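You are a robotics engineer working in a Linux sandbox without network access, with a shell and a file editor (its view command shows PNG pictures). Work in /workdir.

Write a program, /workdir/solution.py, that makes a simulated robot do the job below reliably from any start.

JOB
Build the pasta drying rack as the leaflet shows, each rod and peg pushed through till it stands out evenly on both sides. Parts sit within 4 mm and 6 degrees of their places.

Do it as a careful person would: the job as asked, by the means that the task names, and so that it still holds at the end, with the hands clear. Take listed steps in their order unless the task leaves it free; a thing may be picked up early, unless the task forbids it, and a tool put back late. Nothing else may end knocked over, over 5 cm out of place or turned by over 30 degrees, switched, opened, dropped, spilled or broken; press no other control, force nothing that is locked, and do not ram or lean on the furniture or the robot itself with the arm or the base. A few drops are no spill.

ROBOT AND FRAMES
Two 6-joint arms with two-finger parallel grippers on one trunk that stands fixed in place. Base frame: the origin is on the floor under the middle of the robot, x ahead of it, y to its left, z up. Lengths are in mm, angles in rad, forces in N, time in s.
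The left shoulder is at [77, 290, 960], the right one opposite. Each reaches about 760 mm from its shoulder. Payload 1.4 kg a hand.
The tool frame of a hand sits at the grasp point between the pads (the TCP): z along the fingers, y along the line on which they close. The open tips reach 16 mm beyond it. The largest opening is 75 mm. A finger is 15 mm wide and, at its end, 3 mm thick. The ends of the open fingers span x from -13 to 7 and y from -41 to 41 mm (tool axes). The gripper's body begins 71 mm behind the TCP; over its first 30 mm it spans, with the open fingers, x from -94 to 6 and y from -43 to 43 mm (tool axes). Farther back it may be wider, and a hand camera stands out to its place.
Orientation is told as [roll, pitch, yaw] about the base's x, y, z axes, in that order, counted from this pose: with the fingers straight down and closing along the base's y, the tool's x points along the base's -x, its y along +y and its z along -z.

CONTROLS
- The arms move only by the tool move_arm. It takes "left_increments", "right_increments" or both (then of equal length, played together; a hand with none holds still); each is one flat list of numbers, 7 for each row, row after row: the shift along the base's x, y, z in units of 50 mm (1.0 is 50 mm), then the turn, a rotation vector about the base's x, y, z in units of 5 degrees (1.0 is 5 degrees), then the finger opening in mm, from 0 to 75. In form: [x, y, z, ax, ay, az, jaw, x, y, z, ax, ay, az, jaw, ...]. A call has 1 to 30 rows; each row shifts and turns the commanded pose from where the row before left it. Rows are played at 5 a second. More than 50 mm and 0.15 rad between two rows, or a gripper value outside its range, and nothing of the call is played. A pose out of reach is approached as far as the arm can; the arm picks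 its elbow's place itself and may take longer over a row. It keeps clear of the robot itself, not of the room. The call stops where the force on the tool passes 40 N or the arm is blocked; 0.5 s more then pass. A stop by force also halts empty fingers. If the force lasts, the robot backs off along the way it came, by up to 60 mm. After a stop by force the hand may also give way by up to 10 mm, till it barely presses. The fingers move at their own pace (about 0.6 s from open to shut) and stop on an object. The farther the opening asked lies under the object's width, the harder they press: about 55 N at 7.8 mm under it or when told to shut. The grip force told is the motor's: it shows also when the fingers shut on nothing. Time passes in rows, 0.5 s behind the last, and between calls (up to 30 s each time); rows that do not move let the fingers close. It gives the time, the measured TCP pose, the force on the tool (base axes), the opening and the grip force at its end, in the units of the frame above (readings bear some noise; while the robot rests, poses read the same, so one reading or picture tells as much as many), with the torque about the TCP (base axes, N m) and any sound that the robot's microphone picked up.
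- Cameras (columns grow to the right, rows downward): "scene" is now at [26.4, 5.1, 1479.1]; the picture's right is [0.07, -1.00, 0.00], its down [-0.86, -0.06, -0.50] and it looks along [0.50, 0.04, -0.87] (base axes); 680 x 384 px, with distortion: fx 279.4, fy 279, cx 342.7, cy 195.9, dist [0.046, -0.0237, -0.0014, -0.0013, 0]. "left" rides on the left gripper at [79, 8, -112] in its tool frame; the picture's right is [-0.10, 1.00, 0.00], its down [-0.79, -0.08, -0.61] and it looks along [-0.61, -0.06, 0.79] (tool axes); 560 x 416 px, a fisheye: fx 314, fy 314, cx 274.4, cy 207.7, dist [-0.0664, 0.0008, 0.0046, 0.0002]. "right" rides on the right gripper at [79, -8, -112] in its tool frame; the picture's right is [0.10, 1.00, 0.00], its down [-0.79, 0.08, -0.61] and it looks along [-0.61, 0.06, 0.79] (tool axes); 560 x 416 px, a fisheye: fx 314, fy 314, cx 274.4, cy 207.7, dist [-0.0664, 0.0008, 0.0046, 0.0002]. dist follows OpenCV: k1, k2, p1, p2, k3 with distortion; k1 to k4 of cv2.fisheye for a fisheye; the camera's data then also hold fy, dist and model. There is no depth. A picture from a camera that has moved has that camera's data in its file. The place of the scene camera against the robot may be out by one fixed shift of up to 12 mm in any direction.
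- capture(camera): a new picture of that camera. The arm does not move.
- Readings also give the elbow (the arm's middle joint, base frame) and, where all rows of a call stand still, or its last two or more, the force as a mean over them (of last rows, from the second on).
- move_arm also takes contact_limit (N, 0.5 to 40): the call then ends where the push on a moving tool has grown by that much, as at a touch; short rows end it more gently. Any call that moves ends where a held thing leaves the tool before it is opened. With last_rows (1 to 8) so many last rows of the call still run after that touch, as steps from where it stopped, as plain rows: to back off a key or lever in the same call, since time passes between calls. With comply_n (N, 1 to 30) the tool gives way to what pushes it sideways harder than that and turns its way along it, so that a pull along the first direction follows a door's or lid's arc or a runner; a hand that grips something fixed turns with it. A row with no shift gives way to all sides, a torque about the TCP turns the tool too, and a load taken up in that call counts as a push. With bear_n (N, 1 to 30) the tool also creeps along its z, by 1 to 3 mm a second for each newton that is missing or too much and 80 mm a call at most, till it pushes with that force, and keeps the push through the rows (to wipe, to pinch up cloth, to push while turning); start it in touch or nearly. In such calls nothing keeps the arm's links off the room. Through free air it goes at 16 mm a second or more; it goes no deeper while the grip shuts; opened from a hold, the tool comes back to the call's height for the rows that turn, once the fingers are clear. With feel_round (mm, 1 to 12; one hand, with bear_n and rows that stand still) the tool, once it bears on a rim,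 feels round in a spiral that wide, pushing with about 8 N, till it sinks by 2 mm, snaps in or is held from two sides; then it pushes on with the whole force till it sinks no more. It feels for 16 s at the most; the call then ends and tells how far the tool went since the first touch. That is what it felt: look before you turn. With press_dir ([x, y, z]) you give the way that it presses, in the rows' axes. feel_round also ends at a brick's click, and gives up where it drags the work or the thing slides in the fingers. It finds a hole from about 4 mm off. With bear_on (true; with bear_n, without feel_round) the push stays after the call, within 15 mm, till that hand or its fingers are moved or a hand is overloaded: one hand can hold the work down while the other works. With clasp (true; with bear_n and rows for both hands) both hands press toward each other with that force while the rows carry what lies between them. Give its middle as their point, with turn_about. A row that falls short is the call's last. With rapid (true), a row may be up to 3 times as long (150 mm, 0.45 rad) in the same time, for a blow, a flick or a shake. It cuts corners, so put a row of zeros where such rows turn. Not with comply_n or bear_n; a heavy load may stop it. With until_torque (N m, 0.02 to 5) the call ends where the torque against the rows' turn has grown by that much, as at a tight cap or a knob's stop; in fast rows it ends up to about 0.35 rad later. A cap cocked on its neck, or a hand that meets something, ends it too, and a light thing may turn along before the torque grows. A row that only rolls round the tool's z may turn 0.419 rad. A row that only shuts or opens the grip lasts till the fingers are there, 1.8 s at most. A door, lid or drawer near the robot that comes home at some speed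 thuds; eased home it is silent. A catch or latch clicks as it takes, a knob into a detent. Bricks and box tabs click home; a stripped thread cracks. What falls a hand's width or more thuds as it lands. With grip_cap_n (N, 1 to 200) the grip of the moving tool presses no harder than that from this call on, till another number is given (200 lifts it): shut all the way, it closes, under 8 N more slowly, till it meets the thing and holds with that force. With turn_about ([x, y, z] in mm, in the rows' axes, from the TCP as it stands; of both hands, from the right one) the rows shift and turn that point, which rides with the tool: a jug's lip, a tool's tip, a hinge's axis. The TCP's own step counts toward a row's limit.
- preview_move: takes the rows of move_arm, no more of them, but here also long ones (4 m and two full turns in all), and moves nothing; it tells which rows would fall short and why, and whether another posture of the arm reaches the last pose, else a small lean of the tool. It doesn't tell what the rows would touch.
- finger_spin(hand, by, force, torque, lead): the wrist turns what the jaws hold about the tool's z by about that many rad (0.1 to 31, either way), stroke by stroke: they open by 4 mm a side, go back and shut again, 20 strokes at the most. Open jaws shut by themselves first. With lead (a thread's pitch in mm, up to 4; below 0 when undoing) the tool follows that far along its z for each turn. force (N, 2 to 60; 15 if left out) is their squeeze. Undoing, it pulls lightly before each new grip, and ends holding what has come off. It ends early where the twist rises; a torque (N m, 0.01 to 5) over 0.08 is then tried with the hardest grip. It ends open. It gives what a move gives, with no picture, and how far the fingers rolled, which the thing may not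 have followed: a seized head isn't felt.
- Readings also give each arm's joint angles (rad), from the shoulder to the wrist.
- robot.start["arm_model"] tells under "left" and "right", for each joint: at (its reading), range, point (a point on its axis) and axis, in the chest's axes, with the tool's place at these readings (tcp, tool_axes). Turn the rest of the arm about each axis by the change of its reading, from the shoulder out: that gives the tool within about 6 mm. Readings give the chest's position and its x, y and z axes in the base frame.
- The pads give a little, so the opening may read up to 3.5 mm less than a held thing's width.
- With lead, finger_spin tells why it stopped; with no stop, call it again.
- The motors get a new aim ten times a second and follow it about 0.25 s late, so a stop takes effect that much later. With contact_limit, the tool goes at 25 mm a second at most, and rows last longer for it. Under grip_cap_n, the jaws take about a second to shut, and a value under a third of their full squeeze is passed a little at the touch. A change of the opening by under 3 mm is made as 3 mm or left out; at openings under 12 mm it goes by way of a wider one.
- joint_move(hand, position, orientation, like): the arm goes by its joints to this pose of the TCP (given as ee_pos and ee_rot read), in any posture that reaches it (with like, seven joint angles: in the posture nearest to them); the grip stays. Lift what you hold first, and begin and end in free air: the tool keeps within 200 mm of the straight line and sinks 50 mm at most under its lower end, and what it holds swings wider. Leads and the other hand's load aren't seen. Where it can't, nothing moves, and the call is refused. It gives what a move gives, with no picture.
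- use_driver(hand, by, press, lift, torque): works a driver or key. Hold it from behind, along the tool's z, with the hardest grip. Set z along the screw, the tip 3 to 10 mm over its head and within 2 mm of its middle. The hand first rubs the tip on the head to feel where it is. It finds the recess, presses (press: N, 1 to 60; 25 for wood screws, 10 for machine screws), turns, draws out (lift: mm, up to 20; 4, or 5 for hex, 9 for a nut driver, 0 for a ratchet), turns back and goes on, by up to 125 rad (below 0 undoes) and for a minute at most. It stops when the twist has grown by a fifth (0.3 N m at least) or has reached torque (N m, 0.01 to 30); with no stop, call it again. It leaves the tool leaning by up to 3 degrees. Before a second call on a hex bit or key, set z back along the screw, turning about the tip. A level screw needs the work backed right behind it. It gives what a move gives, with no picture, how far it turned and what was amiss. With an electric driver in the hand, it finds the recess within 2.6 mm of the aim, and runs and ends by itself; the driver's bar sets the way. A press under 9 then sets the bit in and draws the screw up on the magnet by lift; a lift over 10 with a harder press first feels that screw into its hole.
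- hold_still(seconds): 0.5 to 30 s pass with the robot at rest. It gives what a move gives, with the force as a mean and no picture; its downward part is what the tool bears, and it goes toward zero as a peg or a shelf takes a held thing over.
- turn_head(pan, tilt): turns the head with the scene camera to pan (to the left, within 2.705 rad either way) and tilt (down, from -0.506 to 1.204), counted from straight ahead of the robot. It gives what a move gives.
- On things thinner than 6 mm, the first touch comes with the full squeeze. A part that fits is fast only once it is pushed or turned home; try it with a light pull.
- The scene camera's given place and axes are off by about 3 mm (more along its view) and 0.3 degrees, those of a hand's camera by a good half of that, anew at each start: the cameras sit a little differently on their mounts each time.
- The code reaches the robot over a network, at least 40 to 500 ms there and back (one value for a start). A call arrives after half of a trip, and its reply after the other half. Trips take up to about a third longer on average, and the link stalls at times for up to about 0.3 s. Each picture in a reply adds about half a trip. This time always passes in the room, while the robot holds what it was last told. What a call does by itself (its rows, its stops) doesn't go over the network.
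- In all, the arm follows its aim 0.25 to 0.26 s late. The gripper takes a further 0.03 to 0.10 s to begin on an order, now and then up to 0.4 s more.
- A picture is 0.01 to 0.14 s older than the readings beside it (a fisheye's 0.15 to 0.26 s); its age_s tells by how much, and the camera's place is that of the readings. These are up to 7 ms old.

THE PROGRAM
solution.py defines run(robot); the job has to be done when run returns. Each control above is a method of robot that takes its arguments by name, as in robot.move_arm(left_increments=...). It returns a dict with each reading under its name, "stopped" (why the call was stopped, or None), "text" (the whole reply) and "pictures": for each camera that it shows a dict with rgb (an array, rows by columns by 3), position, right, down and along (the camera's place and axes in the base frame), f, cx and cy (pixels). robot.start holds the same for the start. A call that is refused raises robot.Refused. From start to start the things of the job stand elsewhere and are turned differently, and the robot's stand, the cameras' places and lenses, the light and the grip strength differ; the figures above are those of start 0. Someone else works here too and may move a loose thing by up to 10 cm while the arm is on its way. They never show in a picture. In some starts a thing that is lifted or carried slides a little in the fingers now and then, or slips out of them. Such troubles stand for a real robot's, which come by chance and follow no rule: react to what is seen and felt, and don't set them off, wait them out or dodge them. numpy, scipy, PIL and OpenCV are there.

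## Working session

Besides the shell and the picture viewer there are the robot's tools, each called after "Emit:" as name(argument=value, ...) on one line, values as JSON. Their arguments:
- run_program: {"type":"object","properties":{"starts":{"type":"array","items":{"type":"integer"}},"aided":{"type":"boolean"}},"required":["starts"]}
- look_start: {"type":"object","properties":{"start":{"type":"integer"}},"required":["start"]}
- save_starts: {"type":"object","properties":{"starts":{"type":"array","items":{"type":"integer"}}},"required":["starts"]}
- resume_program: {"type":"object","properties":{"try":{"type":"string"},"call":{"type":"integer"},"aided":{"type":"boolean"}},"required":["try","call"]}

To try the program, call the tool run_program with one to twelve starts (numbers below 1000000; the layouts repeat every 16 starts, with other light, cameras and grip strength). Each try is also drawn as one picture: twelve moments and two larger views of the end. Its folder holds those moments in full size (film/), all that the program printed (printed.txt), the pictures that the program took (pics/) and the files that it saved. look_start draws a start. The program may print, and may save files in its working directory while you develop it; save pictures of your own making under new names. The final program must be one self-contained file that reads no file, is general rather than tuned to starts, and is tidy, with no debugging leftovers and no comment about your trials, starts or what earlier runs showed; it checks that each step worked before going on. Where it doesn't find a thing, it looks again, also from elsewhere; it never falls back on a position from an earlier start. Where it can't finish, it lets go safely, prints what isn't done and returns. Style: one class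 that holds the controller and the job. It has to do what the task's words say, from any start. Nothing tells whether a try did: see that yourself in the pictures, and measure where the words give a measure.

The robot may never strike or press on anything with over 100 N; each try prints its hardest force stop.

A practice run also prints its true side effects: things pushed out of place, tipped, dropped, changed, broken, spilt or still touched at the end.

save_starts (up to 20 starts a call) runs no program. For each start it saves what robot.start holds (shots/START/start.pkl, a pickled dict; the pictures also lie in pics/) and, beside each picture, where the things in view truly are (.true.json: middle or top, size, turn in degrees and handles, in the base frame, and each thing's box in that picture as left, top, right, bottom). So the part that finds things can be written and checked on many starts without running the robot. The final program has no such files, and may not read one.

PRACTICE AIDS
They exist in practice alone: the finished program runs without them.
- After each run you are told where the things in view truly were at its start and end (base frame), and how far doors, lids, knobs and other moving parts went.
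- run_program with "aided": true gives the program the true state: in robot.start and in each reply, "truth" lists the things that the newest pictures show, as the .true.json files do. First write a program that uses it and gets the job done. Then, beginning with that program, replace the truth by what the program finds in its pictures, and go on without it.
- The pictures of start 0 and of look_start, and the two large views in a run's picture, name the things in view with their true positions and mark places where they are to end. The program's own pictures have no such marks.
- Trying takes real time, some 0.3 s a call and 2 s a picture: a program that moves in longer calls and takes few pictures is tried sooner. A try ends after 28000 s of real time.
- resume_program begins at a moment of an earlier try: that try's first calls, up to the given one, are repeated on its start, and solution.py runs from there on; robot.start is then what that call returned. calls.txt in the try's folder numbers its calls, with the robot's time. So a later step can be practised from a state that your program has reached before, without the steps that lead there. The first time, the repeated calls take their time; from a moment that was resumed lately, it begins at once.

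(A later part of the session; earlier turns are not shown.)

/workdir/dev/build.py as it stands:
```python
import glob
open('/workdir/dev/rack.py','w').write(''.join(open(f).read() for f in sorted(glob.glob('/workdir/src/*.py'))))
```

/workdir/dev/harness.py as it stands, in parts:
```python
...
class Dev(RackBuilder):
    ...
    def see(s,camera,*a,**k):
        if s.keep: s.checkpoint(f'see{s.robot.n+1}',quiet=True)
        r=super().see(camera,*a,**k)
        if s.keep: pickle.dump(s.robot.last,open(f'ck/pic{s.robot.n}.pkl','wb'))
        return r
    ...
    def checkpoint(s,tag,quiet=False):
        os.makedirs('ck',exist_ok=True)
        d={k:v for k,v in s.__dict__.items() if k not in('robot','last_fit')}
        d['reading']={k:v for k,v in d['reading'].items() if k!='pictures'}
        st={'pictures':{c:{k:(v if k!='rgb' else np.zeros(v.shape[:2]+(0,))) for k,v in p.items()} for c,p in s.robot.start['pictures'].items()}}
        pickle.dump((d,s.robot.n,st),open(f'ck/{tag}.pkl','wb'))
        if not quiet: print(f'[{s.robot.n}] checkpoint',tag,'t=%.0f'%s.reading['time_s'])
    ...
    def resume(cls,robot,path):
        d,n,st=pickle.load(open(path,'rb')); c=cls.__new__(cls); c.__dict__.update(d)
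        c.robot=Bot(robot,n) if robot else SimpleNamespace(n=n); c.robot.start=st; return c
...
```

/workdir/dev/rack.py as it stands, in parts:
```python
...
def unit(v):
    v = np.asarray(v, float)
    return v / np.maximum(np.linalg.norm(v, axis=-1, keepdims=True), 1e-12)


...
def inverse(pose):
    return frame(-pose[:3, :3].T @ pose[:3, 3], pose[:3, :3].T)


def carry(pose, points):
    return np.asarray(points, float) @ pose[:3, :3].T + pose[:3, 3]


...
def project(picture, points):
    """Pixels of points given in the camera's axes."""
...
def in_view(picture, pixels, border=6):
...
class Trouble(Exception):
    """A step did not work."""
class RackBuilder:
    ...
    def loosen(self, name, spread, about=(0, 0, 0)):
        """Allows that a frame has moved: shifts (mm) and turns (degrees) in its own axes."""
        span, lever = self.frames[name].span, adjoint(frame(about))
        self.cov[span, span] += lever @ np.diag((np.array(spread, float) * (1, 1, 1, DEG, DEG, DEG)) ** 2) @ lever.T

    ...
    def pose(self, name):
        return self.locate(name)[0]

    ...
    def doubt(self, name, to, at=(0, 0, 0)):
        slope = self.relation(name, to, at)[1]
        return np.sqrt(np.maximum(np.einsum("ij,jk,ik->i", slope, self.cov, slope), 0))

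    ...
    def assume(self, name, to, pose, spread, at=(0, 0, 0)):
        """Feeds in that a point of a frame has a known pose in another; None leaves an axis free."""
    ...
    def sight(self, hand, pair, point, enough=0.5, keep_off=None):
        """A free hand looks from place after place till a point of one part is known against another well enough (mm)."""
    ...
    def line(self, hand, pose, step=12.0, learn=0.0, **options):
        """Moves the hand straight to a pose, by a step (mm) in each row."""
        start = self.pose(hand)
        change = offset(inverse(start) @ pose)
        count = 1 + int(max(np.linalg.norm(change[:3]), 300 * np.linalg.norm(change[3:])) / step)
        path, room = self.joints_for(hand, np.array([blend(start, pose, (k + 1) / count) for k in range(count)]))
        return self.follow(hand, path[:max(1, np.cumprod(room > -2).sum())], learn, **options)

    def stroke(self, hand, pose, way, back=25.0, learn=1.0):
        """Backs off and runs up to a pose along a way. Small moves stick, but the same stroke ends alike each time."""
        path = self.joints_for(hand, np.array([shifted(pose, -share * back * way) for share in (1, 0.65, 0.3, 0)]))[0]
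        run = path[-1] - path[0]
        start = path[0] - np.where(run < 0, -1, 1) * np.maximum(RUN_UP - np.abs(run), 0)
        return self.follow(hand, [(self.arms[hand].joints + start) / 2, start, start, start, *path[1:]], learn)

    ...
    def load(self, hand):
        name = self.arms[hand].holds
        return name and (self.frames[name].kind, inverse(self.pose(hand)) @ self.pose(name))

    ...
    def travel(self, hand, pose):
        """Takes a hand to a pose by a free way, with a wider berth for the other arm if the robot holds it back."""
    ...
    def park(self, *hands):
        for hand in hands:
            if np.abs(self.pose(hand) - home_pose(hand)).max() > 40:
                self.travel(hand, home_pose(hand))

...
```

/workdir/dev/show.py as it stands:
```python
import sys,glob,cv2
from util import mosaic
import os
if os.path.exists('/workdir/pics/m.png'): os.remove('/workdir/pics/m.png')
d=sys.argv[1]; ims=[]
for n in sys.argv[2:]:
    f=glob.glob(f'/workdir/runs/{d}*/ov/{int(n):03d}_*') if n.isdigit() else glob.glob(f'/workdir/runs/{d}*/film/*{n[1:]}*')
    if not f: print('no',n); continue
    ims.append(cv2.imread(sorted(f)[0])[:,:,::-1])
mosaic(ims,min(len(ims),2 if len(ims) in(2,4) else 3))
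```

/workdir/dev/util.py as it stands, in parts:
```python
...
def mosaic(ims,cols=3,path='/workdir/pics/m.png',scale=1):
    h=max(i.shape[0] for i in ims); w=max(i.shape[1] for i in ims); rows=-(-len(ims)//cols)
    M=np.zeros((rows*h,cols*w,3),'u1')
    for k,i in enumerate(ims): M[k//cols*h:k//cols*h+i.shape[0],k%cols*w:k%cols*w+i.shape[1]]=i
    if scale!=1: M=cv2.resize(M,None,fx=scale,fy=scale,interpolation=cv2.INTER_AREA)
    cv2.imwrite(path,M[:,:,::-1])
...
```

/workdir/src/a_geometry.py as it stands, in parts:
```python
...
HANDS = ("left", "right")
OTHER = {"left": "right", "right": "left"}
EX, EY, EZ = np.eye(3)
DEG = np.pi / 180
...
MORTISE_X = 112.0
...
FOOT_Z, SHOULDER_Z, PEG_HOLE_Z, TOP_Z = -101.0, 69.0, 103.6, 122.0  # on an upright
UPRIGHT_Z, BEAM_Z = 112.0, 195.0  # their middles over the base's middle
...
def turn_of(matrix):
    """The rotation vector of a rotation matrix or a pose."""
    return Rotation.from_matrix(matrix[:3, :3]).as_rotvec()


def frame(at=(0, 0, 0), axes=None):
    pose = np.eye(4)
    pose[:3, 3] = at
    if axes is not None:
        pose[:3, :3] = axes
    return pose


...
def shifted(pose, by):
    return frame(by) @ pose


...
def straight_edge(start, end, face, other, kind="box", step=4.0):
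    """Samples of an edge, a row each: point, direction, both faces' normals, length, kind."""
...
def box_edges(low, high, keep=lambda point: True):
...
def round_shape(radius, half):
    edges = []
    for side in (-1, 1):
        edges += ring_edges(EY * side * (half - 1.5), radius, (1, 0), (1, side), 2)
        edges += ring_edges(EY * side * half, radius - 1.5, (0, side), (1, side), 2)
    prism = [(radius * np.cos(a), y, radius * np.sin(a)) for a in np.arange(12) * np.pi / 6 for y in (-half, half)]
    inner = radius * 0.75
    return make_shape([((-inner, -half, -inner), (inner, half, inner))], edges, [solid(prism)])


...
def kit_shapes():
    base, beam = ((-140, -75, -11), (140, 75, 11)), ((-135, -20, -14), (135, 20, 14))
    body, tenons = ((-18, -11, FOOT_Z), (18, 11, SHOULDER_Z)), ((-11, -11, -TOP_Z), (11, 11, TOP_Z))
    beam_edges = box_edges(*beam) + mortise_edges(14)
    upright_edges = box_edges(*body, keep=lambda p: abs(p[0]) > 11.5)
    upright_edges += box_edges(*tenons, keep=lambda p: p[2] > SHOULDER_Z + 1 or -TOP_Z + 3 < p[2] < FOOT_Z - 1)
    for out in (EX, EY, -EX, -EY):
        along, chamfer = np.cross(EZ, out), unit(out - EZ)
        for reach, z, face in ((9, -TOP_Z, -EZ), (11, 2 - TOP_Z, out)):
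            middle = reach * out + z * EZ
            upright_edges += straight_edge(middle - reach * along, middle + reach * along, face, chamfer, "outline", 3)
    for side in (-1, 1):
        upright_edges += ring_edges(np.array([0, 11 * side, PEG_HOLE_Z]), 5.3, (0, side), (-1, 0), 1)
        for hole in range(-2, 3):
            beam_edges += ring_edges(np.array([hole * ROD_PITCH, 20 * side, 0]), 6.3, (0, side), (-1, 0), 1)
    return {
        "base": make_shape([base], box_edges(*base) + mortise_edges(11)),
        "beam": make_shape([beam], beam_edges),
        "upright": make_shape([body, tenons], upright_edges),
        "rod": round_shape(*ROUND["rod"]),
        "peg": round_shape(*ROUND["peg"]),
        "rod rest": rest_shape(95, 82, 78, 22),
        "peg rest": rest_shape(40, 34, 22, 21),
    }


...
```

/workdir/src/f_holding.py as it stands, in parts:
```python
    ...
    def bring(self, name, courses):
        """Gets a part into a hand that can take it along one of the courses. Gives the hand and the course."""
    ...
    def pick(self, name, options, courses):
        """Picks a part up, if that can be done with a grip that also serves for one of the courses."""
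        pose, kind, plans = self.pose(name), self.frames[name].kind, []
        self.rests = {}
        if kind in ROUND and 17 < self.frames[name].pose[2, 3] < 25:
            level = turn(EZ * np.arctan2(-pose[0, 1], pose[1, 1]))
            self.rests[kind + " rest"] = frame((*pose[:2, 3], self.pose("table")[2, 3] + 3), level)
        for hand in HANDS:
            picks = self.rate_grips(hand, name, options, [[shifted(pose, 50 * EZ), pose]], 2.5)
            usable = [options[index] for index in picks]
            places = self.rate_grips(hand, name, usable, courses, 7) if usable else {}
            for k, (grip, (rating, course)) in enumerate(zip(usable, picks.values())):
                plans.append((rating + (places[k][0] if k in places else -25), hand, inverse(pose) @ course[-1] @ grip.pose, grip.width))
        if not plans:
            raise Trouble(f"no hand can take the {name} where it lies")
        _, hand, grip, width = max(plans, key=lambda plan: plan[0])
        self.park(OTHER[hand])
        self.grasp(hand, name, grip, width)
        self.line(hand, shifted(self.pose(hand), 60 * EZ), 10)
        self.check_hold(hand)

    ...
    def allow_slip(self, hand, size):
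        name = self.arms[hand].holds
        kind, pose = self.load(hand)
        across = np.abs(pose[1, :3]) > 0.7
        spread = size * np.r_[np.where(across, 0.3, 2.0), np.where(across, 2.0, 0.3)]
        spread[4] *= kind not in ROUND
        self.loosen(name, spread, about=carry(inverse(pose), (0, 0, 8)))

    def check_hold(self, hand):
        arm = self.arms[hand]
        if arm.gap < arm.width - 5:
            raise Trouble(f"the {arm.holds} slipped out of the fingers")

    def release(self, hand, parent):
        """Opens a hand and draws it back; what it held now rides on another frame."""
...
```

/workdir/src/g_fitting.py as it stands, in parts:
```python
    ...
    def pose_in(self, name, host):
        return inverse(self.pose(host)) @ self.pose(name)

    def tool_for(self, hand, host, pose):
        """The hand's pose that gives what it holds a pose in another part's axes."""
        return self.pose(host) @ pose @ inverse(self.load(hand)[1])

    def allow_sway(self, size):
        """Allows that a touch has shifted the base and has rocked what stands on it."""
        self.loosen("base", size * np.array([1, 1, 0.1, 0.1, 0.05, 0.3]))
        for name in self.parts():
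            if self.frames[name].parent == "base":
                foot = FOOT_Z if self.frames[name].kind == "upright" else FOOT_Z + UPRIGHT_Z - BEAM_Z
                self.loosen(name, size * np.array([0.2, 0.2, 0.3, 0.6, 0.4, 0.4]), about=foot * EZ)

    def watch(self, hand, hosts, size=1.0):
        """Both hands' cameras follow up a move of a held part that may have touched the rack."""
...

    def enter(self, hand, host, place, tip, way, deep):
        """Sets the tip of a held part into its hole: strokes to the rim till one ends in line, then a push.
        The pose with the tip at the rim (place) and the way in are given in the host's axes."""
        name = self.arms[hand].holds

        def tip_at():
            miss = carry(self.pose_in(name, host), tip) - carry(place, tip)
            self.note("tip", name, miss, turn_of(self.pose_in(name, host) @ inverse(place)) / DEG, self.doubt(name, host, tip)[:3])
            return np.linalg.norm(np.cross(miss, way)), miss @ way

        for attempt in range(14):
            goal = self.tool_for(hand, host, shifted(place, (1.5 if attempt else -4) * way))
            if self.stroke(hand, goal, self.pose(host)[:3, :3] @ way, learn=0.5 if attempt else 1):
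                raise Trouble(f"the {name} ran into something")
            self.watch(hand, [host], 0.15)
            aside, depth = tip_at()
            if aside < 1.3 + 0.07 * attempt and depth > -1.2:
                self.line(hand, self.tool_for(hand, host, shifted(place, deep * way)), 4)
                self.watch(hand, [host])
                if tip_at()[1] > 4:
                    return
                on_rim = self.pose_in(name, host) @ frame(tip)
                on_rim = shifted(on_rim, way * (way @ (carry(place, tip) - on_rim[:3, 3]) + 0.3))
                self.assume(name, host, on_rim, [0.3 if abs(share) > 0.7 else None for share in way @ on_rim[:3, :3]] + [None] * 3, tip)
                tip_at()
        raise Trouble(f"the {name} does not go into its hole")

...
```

Emit:
resume_program(try="010_start0", call=56)

```text
start 0: the program ran to its end; ended at 315 s after 75 calls; force stops 0; side effects: stendi beam is still touched; picture: runs/016_start0/film.png
truly, at the start (base frame, mm): rack base middle [559.0, 46.0, 751.0], turned -95.0 degrees; top beam middle [587.0, 208.0, 754.0], turned -92.0 degrees; upright middle [537.0, 305.0, 751.0], turned 6.0 degrees; locking peg middle [613.0, -128.0, 761.0], turned -89.0 degrees; upright middle [534.0, 408.0, 751.0], turned 20.0 degrees; locking peg middle [653.0, -128.0, 761.0], turned -89.0 degrees; drying rod middle [356.0, -257.0, 762.0], turned -93.0 degrees; drying rod middle [394.0, -259.0, 762.0], turned -93.0 degrees; drying rod middle [432.0, -261.0, 762.0], turned -93.0 degrees; drying rod middle [470.0, -263.0, 762.0], turned -93.0 degrees; drying rod middle [508.0, -265.0, 762.0], turned -93.0 degrees; rod rest middle [432.0, -261.0, 751.0], turned -93.0 degrees
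truly, at the end (base frame, mm): rack base middle [559.0, 46.0, 751.0], turned -95.0 degrees; top beam middle [557.0, 47.0, 1003.0], turned -95.0 degrees; upright middle [447.0, 56.0, 864.0], turned -94.0 degrees; locking peg middle [613.0, -128.0, 761.0], turned -89.0 degrees; upright middle [670.0, 37.0, 864.0], turned -95.0 degrees; locking peg middle [653.0, -128.0, 761.0], turned -89.0 degrees; drying rod middle [356.0, -257.0, 762.0], turned -93.0 degrees; drying rod middle [394.0, -259.0, 762.0], turned -93.0 degrees; drying rod middle [432.0, -261.0, 762.0], turned -93.0 degrees; drying rod middle [470.0, -263.0, 762.0], turned -93.0 degrees; drying rod middle [508.0, -265.0, 762.0], turned -93.0 degrees; peg rest middle [633.0, -128.0, 750.0], turned -89.0 degrees; leaflet middle [855.0, -62.0, 873.0], turned -83.0 degrees; rod rest middle [432.0, -261.0, 751.0], turned -93.0 degrees
[64] grasp upright 1 25 [-0.81 -2.44 -0.1  -0.    0.    0.  ]
[65] grasp upright 1 0 [ 1.78  0.77 -0.38 -0.   -0.    0.  ]
[75] grasp upright 1 25 [ 0.23 -0.69 -0.85  0.   -0.   -0.  ]
[76] grasp upright 1 0 [-0.04  0.26  0.19  0.    0.    0.  ]
[86] sight ['upright 1', 'base'] [] [0.43 0.72 0.46]
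[88] sight ['upright 1', 'base'] [] [0.24 0.41 0.33]
[91] tip upright 1 [-1.13 -1.35  1.78] [-0.35  0.34  0.15] [0.24 0.36 0.3 ]
[94] tip upright 1 [ 1.03 -2.08  0.43] [-0.48 -0.27 -0.09] [0.22 0.34 0.28]
[97] tip upright 1 [-0.82 -0.11 -2.07] [0.18 0.06 0.03] [0.23 0.37 0.29]
[100] tip upright 1 [ -0.26  -0.48 -11.87] [ 0.01 -0.1   0.16] [0.28 0.45 0.32]
[103] pushed [-0.59 -0.35  0.47  0.23 -0.2   0.1 ]
[106] released [ 0.49 -1.35 -0.45  0.56  0.29  0.72]
[106] checkpoint uprights t=237
[114] grasp beam 25 [ 0.77 -0.47  0.13 -0.01 -0.    0.  ]
[115] grasp beam 0 [ 0.19  0.96  0.17  0.01  0.   -0.  ]
left [[-0.76  0.   -0.65  1.42]
 [ 0.    1.   -0.    0.  ]
 [ 0.65 -0.   -0.76 10.45]
 [ 0.    0.    0.    1.  ]]
[117] checkpoint beam t=267
[120] checkpoint beam_over t=275
[124] sight ['upright 0', 'beam'] [] [0.57 0.49 0.38]
[127] sight ['upright 0', 'beam'] [] [0.13 0.18 0.18]
[131] sight ['upright 1', 'beam'] [] [0.34 0.24 0.28]
real 141 s
```

```bash
cd /workdir/dev && python show.py 016 96 102 120 124 127 131
```

```text
(no output)
```

View /workdir/pics/m.png

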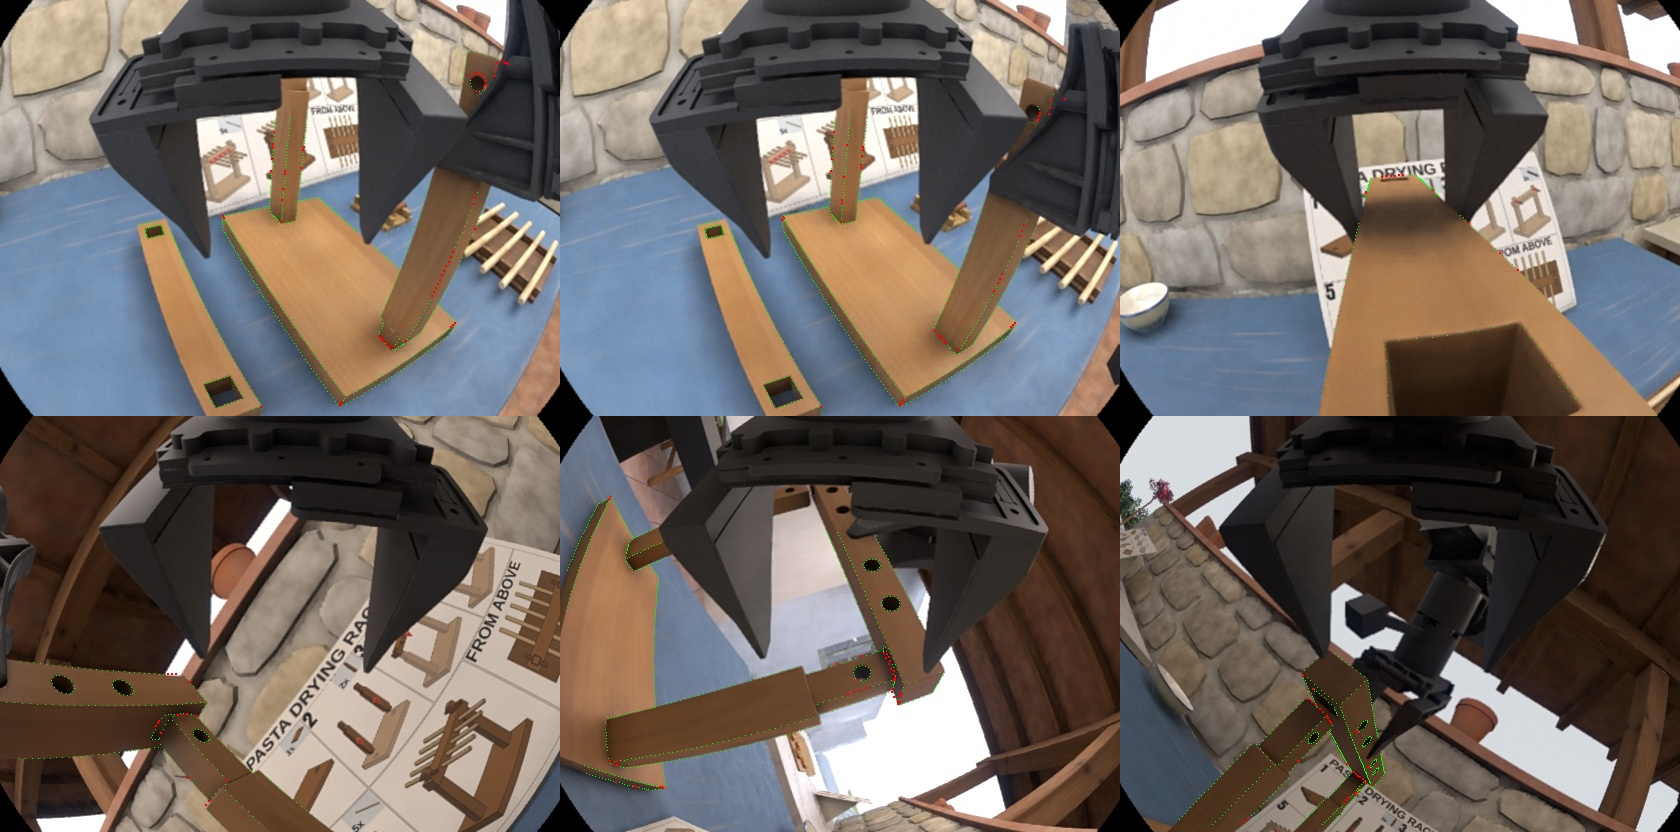

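```bash
cd /workdir/dev && python - <<'EOF'
from util import *
ims=[]
for n,(u,v) in ((124,(185,305)),(127,(320,265)),(131,(220,290))):
    r=pickle.load(open(f'/workdir/runs/016_start0/ck/pic{n}.pkl','rb'))['pictures']['right']['rgb'][::-1,::-1]
    im=r[v-50:v+50,u-55:u+55].astype(float); im=np.clip((im/170)**.8*255,0,255).astype('u1')
    ims.append(cv2.resize(im,None,fx=5,fy=5,interpolation=cv2.INTER_CUBIC))
mosaic(ims,3)
EOF
```

```text
(no output)
```

View /workdir/pics/m.png

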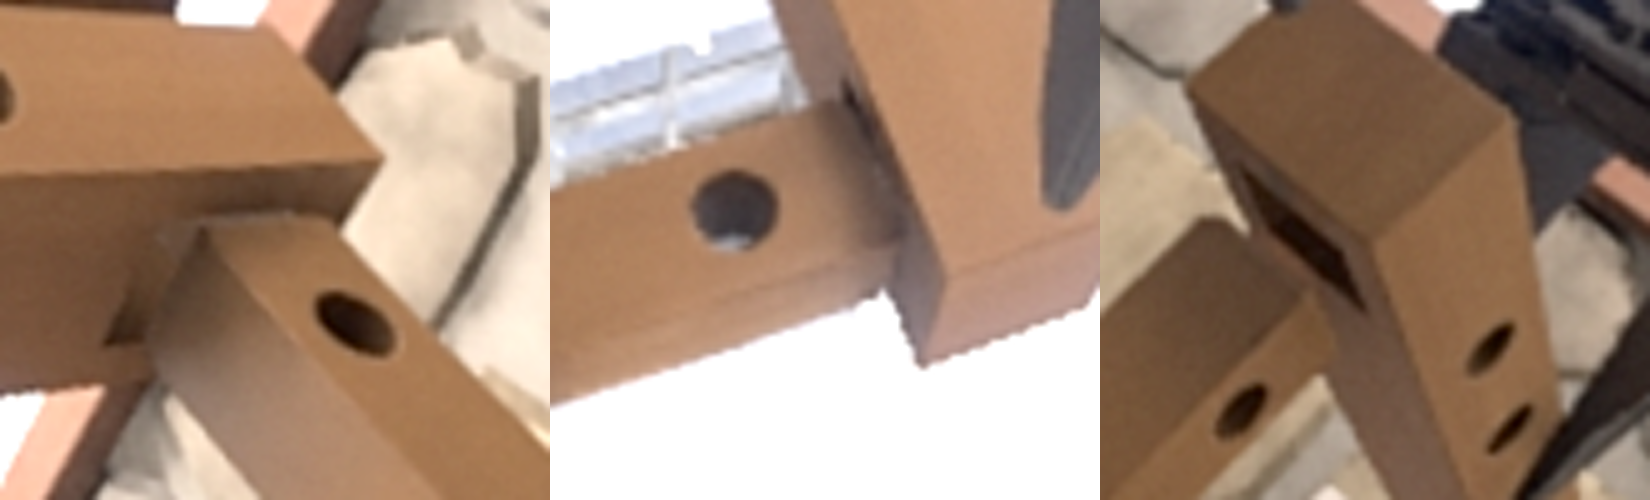

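```bash
cd /workdir/dev && python - <<'EOF'
from harness import *
import re
# closest views of a top tenon in saved pictures
best=[]
for run in ('010','014','016'):
    for f in glob.glob(f'/workdir/runs/{run}_start0/ck/pic*.pkl'):
        n=int(re.findall(r'pic(\d+)',f)[0])
        try: c=Dev.resume(None,f'/workdir/runs/{run}_start0/ck/see{n}.pkl')
        except Exception: continue
        r=pickle.load(open(f,'rb'))
        for cam,p in r['pictures'].items():
            if cam=='scene': continue
            for u in ('upright 0','upright 1'):
                if u not in c.frames: continue
                P=inverse(c.pose(cam+' camera'))@c.pose(u); t=carry(P,(0,0,120)); px=project(p,t)
                ang=unit(t)@P[:3,2]
                if t[2]>0 and in_view(p,px,45) and ang<.15: best.append((np.linalg.norm(t),run,n,cam,u,px,ang,p))
best.sort(key=lambda b:b[0]); ims=[]
for d,run,n,cam,u,px,ang,p in best[:6]:
    print(d,run,n,cam,u,ang); a,b=px.round().astype(int)
    ims.append(cv2.resize(p['rgb'][b-44:b+44,a-44:a+44],None,fx=5,fy=5,interpolation=cv2.INTER_CUBIC))
mosaic(ims,3)
EOF
```

```text
196.58510190545215 016 106 left upright 1 -0.013174386600628385
196.91902477421502 016 102 left upright 1 -0.012171292592882433
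196.99814968791966 016 99 left upright 1 0.02802341611993213
198.24615305032353 016 96 left upright 1 0.08367581271734409
198.3128902742874 016 93 left upright 1 0.08159251403336246
198.60196869649786 016 90 left upright 1 0.0936952111493357
```

View /workdir/pics/m.png

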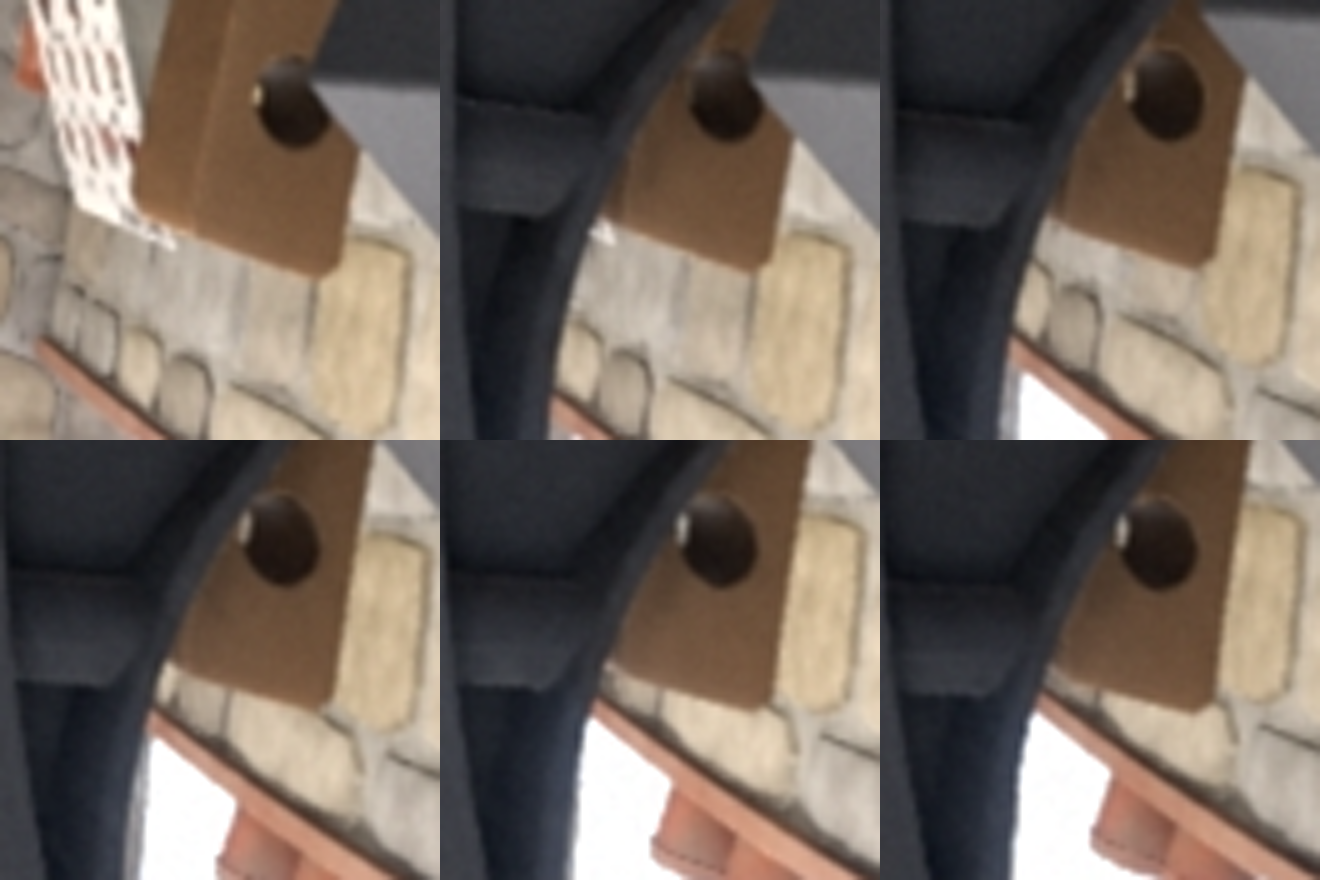

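```bash
cd /workdir && python - <<'EOF'
p='src/a_geometry.py'; s=open(p).read()
old=s[s.index("    upright_edges += box_edges(*tenons"):s.index("    for side in (-1, 1):\n        upright_edges += ring")]
new='''    upright_edges += box_edges(*tenons, keep=lambda p: abs(p[2]) < TOP_Z - 3 and not FOOT_Z - 1 < p[2] < SHOULDER_Z + 1)
    for out, end in product((EX, EY, -EX, -EY), (EZ, -EZ)):
        along, chamfer = np.cross(EZ, out), unit(out + end)
        for reach, z, face in ((9, TOP_Z, end), (11, TOP_Z - 2, out)):
            middle = reach * out + z * end
            upright_edges += straight_edge(middle - reach * along, middle + reach * along, face, chamfer, "outline", 3)
'''
s=s.replace(old,new)
open(p,'w').write(s)
p='src/f_holding.py'; s=open(p).read()
s=s.replace("self.line(hand, shifted(self.pose(hand), 60 * EZ), 10)","self.line(hand, shifted(self.pose(hand), 60 * EZ), 10, 0.8)")
open(p,'w').write(s)
p='src/g_fitting.py'; s=open(p).read()
a=s.index('    def tool_for(');b=s.index('    def allow_sway(')
s=s[:a]+'''    def tool_for(self, hand, pose):
        """The hand's pose that gives what it holds a pose."""
        return pose @ inverse(self.load(hand)[1])

'''+s[b:]
a=s.index('    def enter(')
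s=s[:a]+'''    def tip_misses(self, name, fit):
        """For each tip of a part, how far it is beside its hole's axis and how far in."""
        tips = np.array(list(fit.tips.values()))
        miss = carry(inverse(fit.site(0)) @ self.pose(name), tips) - tips
        self.note("tip", name, *miss, turn_of(inverse(fit.site(0)) @ self.pose(name)) / DEG,
                  *[self.doubt(name, host, tip)[:3] for host, tip in fit.tips.items()])
        return np.linalg.norm(np.cross(miss, fit.way), axis=1), miss @ fit.way

    def enter(self, hand, fit):
        """Sets the tips of a held part into their holes: strokes to the rim till one ends in line, then a push."""
        name = self.arms[hand].holds
        for attempt in range(14):
            goal = self.tool_for(hand, fit.site(1.5 if attempt else -4))
            if self.stroke(hand, goal, fit.site(0)[:3, :3] @ fit.way, learn=0.5 if attempt else 1):
                raise Trouble(f"the {name} ran into something")
            self.watch(hand, fit.tips, 0.15)
            aside, depth = self.tip_misses(name, fit)
            if aside.max() < 1.3 + 0.07 * attempt and depth.max() > -1.2:
                self.line(hand, self.tool_for(hand, fit.site(10)), 4)
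                self.watch(hand, fit.tips)
                depth = self.tip_misses(name, fit)[1]
                if depth.min() > 4:
                    return
                host, tip = list(fit.tips.items())[depth.argmin()]
                on_rim = self.pose_in(name, host) @ frame(tip + (0.3 - depth.min()) * fit.way)
                self.assume(name, host, on_rim, [0.4 if share else None for share in fit.way] + [None] * 3, tip)
        raise Trouble(f"the {name} does not go into its hole")

    def make_fit(self, site, tips, way):
        return SimpleNamespace(site=lambda depth: site() @ frame(depth * way), tips=tips, way=way)

    def stand_upright(self, name, x):
        place = frame((x, 0, UPRIGHT_Z))
        hand, course = self.bring(name, [[self.pose("base") @ shifted(place, lift * EZ) for lift in (60, 0)]])
        place = inverse(self.pose("base")) @ course[-1]
        fit = self.make_fit(lambda: self.pose("base") @ shifted(place, 21 * EZ), {"base": -TOP_Z * EZ}, -EZ)
        self.set_down(hand, fit, 21)

    def set_beam(self):
        uprights = ["upright 0", "upright 1"]
        hand, course = self.bring("beam", [[self.pose("base") @ frame((0, 0, BEAM_Z + lift)) for lift in (80, 0)]])
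        uprights.sort(key=lambda name: (inverse(course[-1]) @ self.pose(name))[0, 3])

        def site():
            first, second = (carry(self.pose(name), TOP_Z * EZ) for name in uprights)
            along, up = unit(second - first), self.pose("base")[:3, 2]
            return frame((first + second) / 2 + 14 * up, np.c_[along, unit(np.cross(up, along)), unit(up - along * (up @ along))])

        tips = {name: np.array([x, 0, -14]) for name, x in zip(uprights, (-MORTISE_X, MORTISE_X))}
        self.set_down(hand, self.make_fit(site, tips, -EZ), TOP_Z - SHOULDER_Z)

    def set_down(self, hand, fit, deep):
        name = self.arms[hand].holds
        self.travel(hand, self.tool_for(hand, fit.site(-30)))
        self.check_hold(hand)
        self.allow_slip(hand, 1.0)
        self.see(hand, [name])
        for host, tip in fit.tips.items():
            self.sight(OTHER[hand], [name, host], tip)
        self.enter(hand, fit)
        for depth in [*range(25, int(deep) - 8, 15), deep + 4]:
            self.line(hand, self.tool_for(hand, fit.site(depth)), 5)
            self.watch(hand, fit.tips)
            self.tip_misses(name, fit)
        self.release(hand, "base")
        self.loosen(name, (0.5, 0.5, 3, 0.3, 0.3, 0.3))
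        self.allow_sway(1)
        self.see(OTHER[hand], [name, *fit.tips])
        self.tip_misses(name, fit)

    def note(self, *what):
        pass
'''
open(p,'w').write(s)
EOF
python dev/build.py; cat > solution.py <<'EOF'
import sys; sys.path.insert(0,'/workdir/dev')
from harness import *
@guarded
def run(robot):
    c=Dev.resume(robot,'/workdir/runs/016_start0/ck/uprights.pkl'); c.quiet=True
    c.set_beam(); c.park(*HANDS); c.checkpoint('beam')
EOF
```

```text
(no output)
```

Emit:
resume_program(try="016_start0", call=106)

```text
start 0: the program ran to its end; ended at 345 s after 50 calls; force stops 0; side effects: none; picture: runs/017_start0/film.png
truly, at the start (base frame, mm): rack base middle [559.0, 46.0, 751.0], turned -95.0 degrees; top beam middle [587.0, 208.0, 754.0], turned -92.0 degrees; upright middle [537.0, 305.0, 751.0], turned 6.0 degrees; locking peg middle [613.0, -128.0, 761.0], turned -89.0 degrees; upright middle [534.0, 408.0, 751.0], turned 20.0 degrees; locking peg middle [653.0, -128.0, 761.0], turned -89.0 degrees; drying rod middle [356.0, -257.0, 762.0], turned -93.0 degrees; drying rod middle [394.0, -259.0, 762.0], turned -93.0 degrees; drying rod middle [432.0, -261.0, 762.0], turned -93.0 degrees; drying rod middle [470.0, -263.0, 762.0], turned -93.0 degrees; drying rod middle [508.0, -265.0, 762.0], turned -93.0 degrees; rod rest middle [432.0, -261.0, 751.0], turned -93.0 degrees
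truly, at the end (base frame, mm): rack base middle [559.0, 46.0, 751.0], turned -95.0 degrees; top beam middle [559.0, 46.0, 946.0], turned -95.0 degrees; upright middle [447.0, 56.0, 864.0], turned -95.0 degrees; locking peg middle [613.0, -128.0, 761.0], turned -89.0 degrees; upright middle [670.0, 37.0, 864.0], turned -95.0 degrees; locking peg middle [653.0, -128.0, 761.0], turned -89.0 degrees; drying rod middle [356.0, -257.0, 762.0], turned -93.0 degrees; drying rod middle [394.0, -259.0, 762.0], turned -93.0 degrees; drying rod middle [432.0, -261.0, 762.0], turned -93.0 degrees; drying rod middle [470.0, -263.0, 762.0], turned -93.0 degrees; drying rod middle [508.0, -265.0, 762.0], turned -93.0 degrees; rod rest middle [432.0, -261.0, 751.0], turned -93.0 degrees
[114] grasp beam 25 [-3.27  0.22  0.79  0.   -0.01 -0.  ]
[115] grasp beam 0 [ 4.61  0.09 -0.56 -0.    0.01  0.  ]
[116] grasp beam 0 [-0.39 -0.82  0.42  0.01  0.    0.  ]
[126] see right bem:0.97/874 up0:0.70/360 up1:0.78/447
[126] sight ['beam', 'upright 1'] [] [0.74 0.7  0.79]
[129] sight ['beam', 'upright 1'] [] [0.16 0.23 0.25]
[131] sight ['beam', 'upright 0'] [] [0.24 0.37 0.28]
[134] tip beam [1.28 0.68 3.28] [1.27 2.19 2.52] [0.23 0.2  0.39] [0.3  0.51 0.37] [0.2  0.53 0.3 ]
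[137] tip beam [ 0.61  0.15 -1.75] [ 0.6   0.93 -0.57] [-0.03 -0.3   0.2 ] [0.36 0.55 0.36] [0.2  0.55 0.29]
[140] tip beam [ 0.65 -1.38 -9.38] [ 0.64 -0.35 -8.35] [-0.03 -0.26  0.26] [1.13 1.21 0.4 ] [0.28 0.8  0.37]
[143] tip beam [  0.74  -1.78 -24.06] [  0.73  -1.03 -23.02] [-0.18 -0.27  0.19] [1.28 1.36 0.44] [0.36 1.13 0.39]
[146] tip beam [  0.11  -0.63 -41.28] [  0.08   2.   -38.63] [-0.04 -0.68  0.67] [0.61 0.42 0.18] [1.28 0.67 1.79]
[148] see right bem:0.98/1061 up0:0.70/170 up1:0.94/448
[149] tip beam [  1.77  -1.87 -47.47] [  1.69   0.2  -41.62] [-0.43 -1.5   0.52] [0.8  0.49 0.31] [0.2  0.41 0.72]
[152] tip beam [  1.87  -3.2  -55.6 ] [  1.85  -1.38 -53.39] [-0.02 -0.57  0.46] [1.1  1.17 0.53] [0.29 0.99 0.61]
[156] checkpoint beam t=345
real 75 s
```

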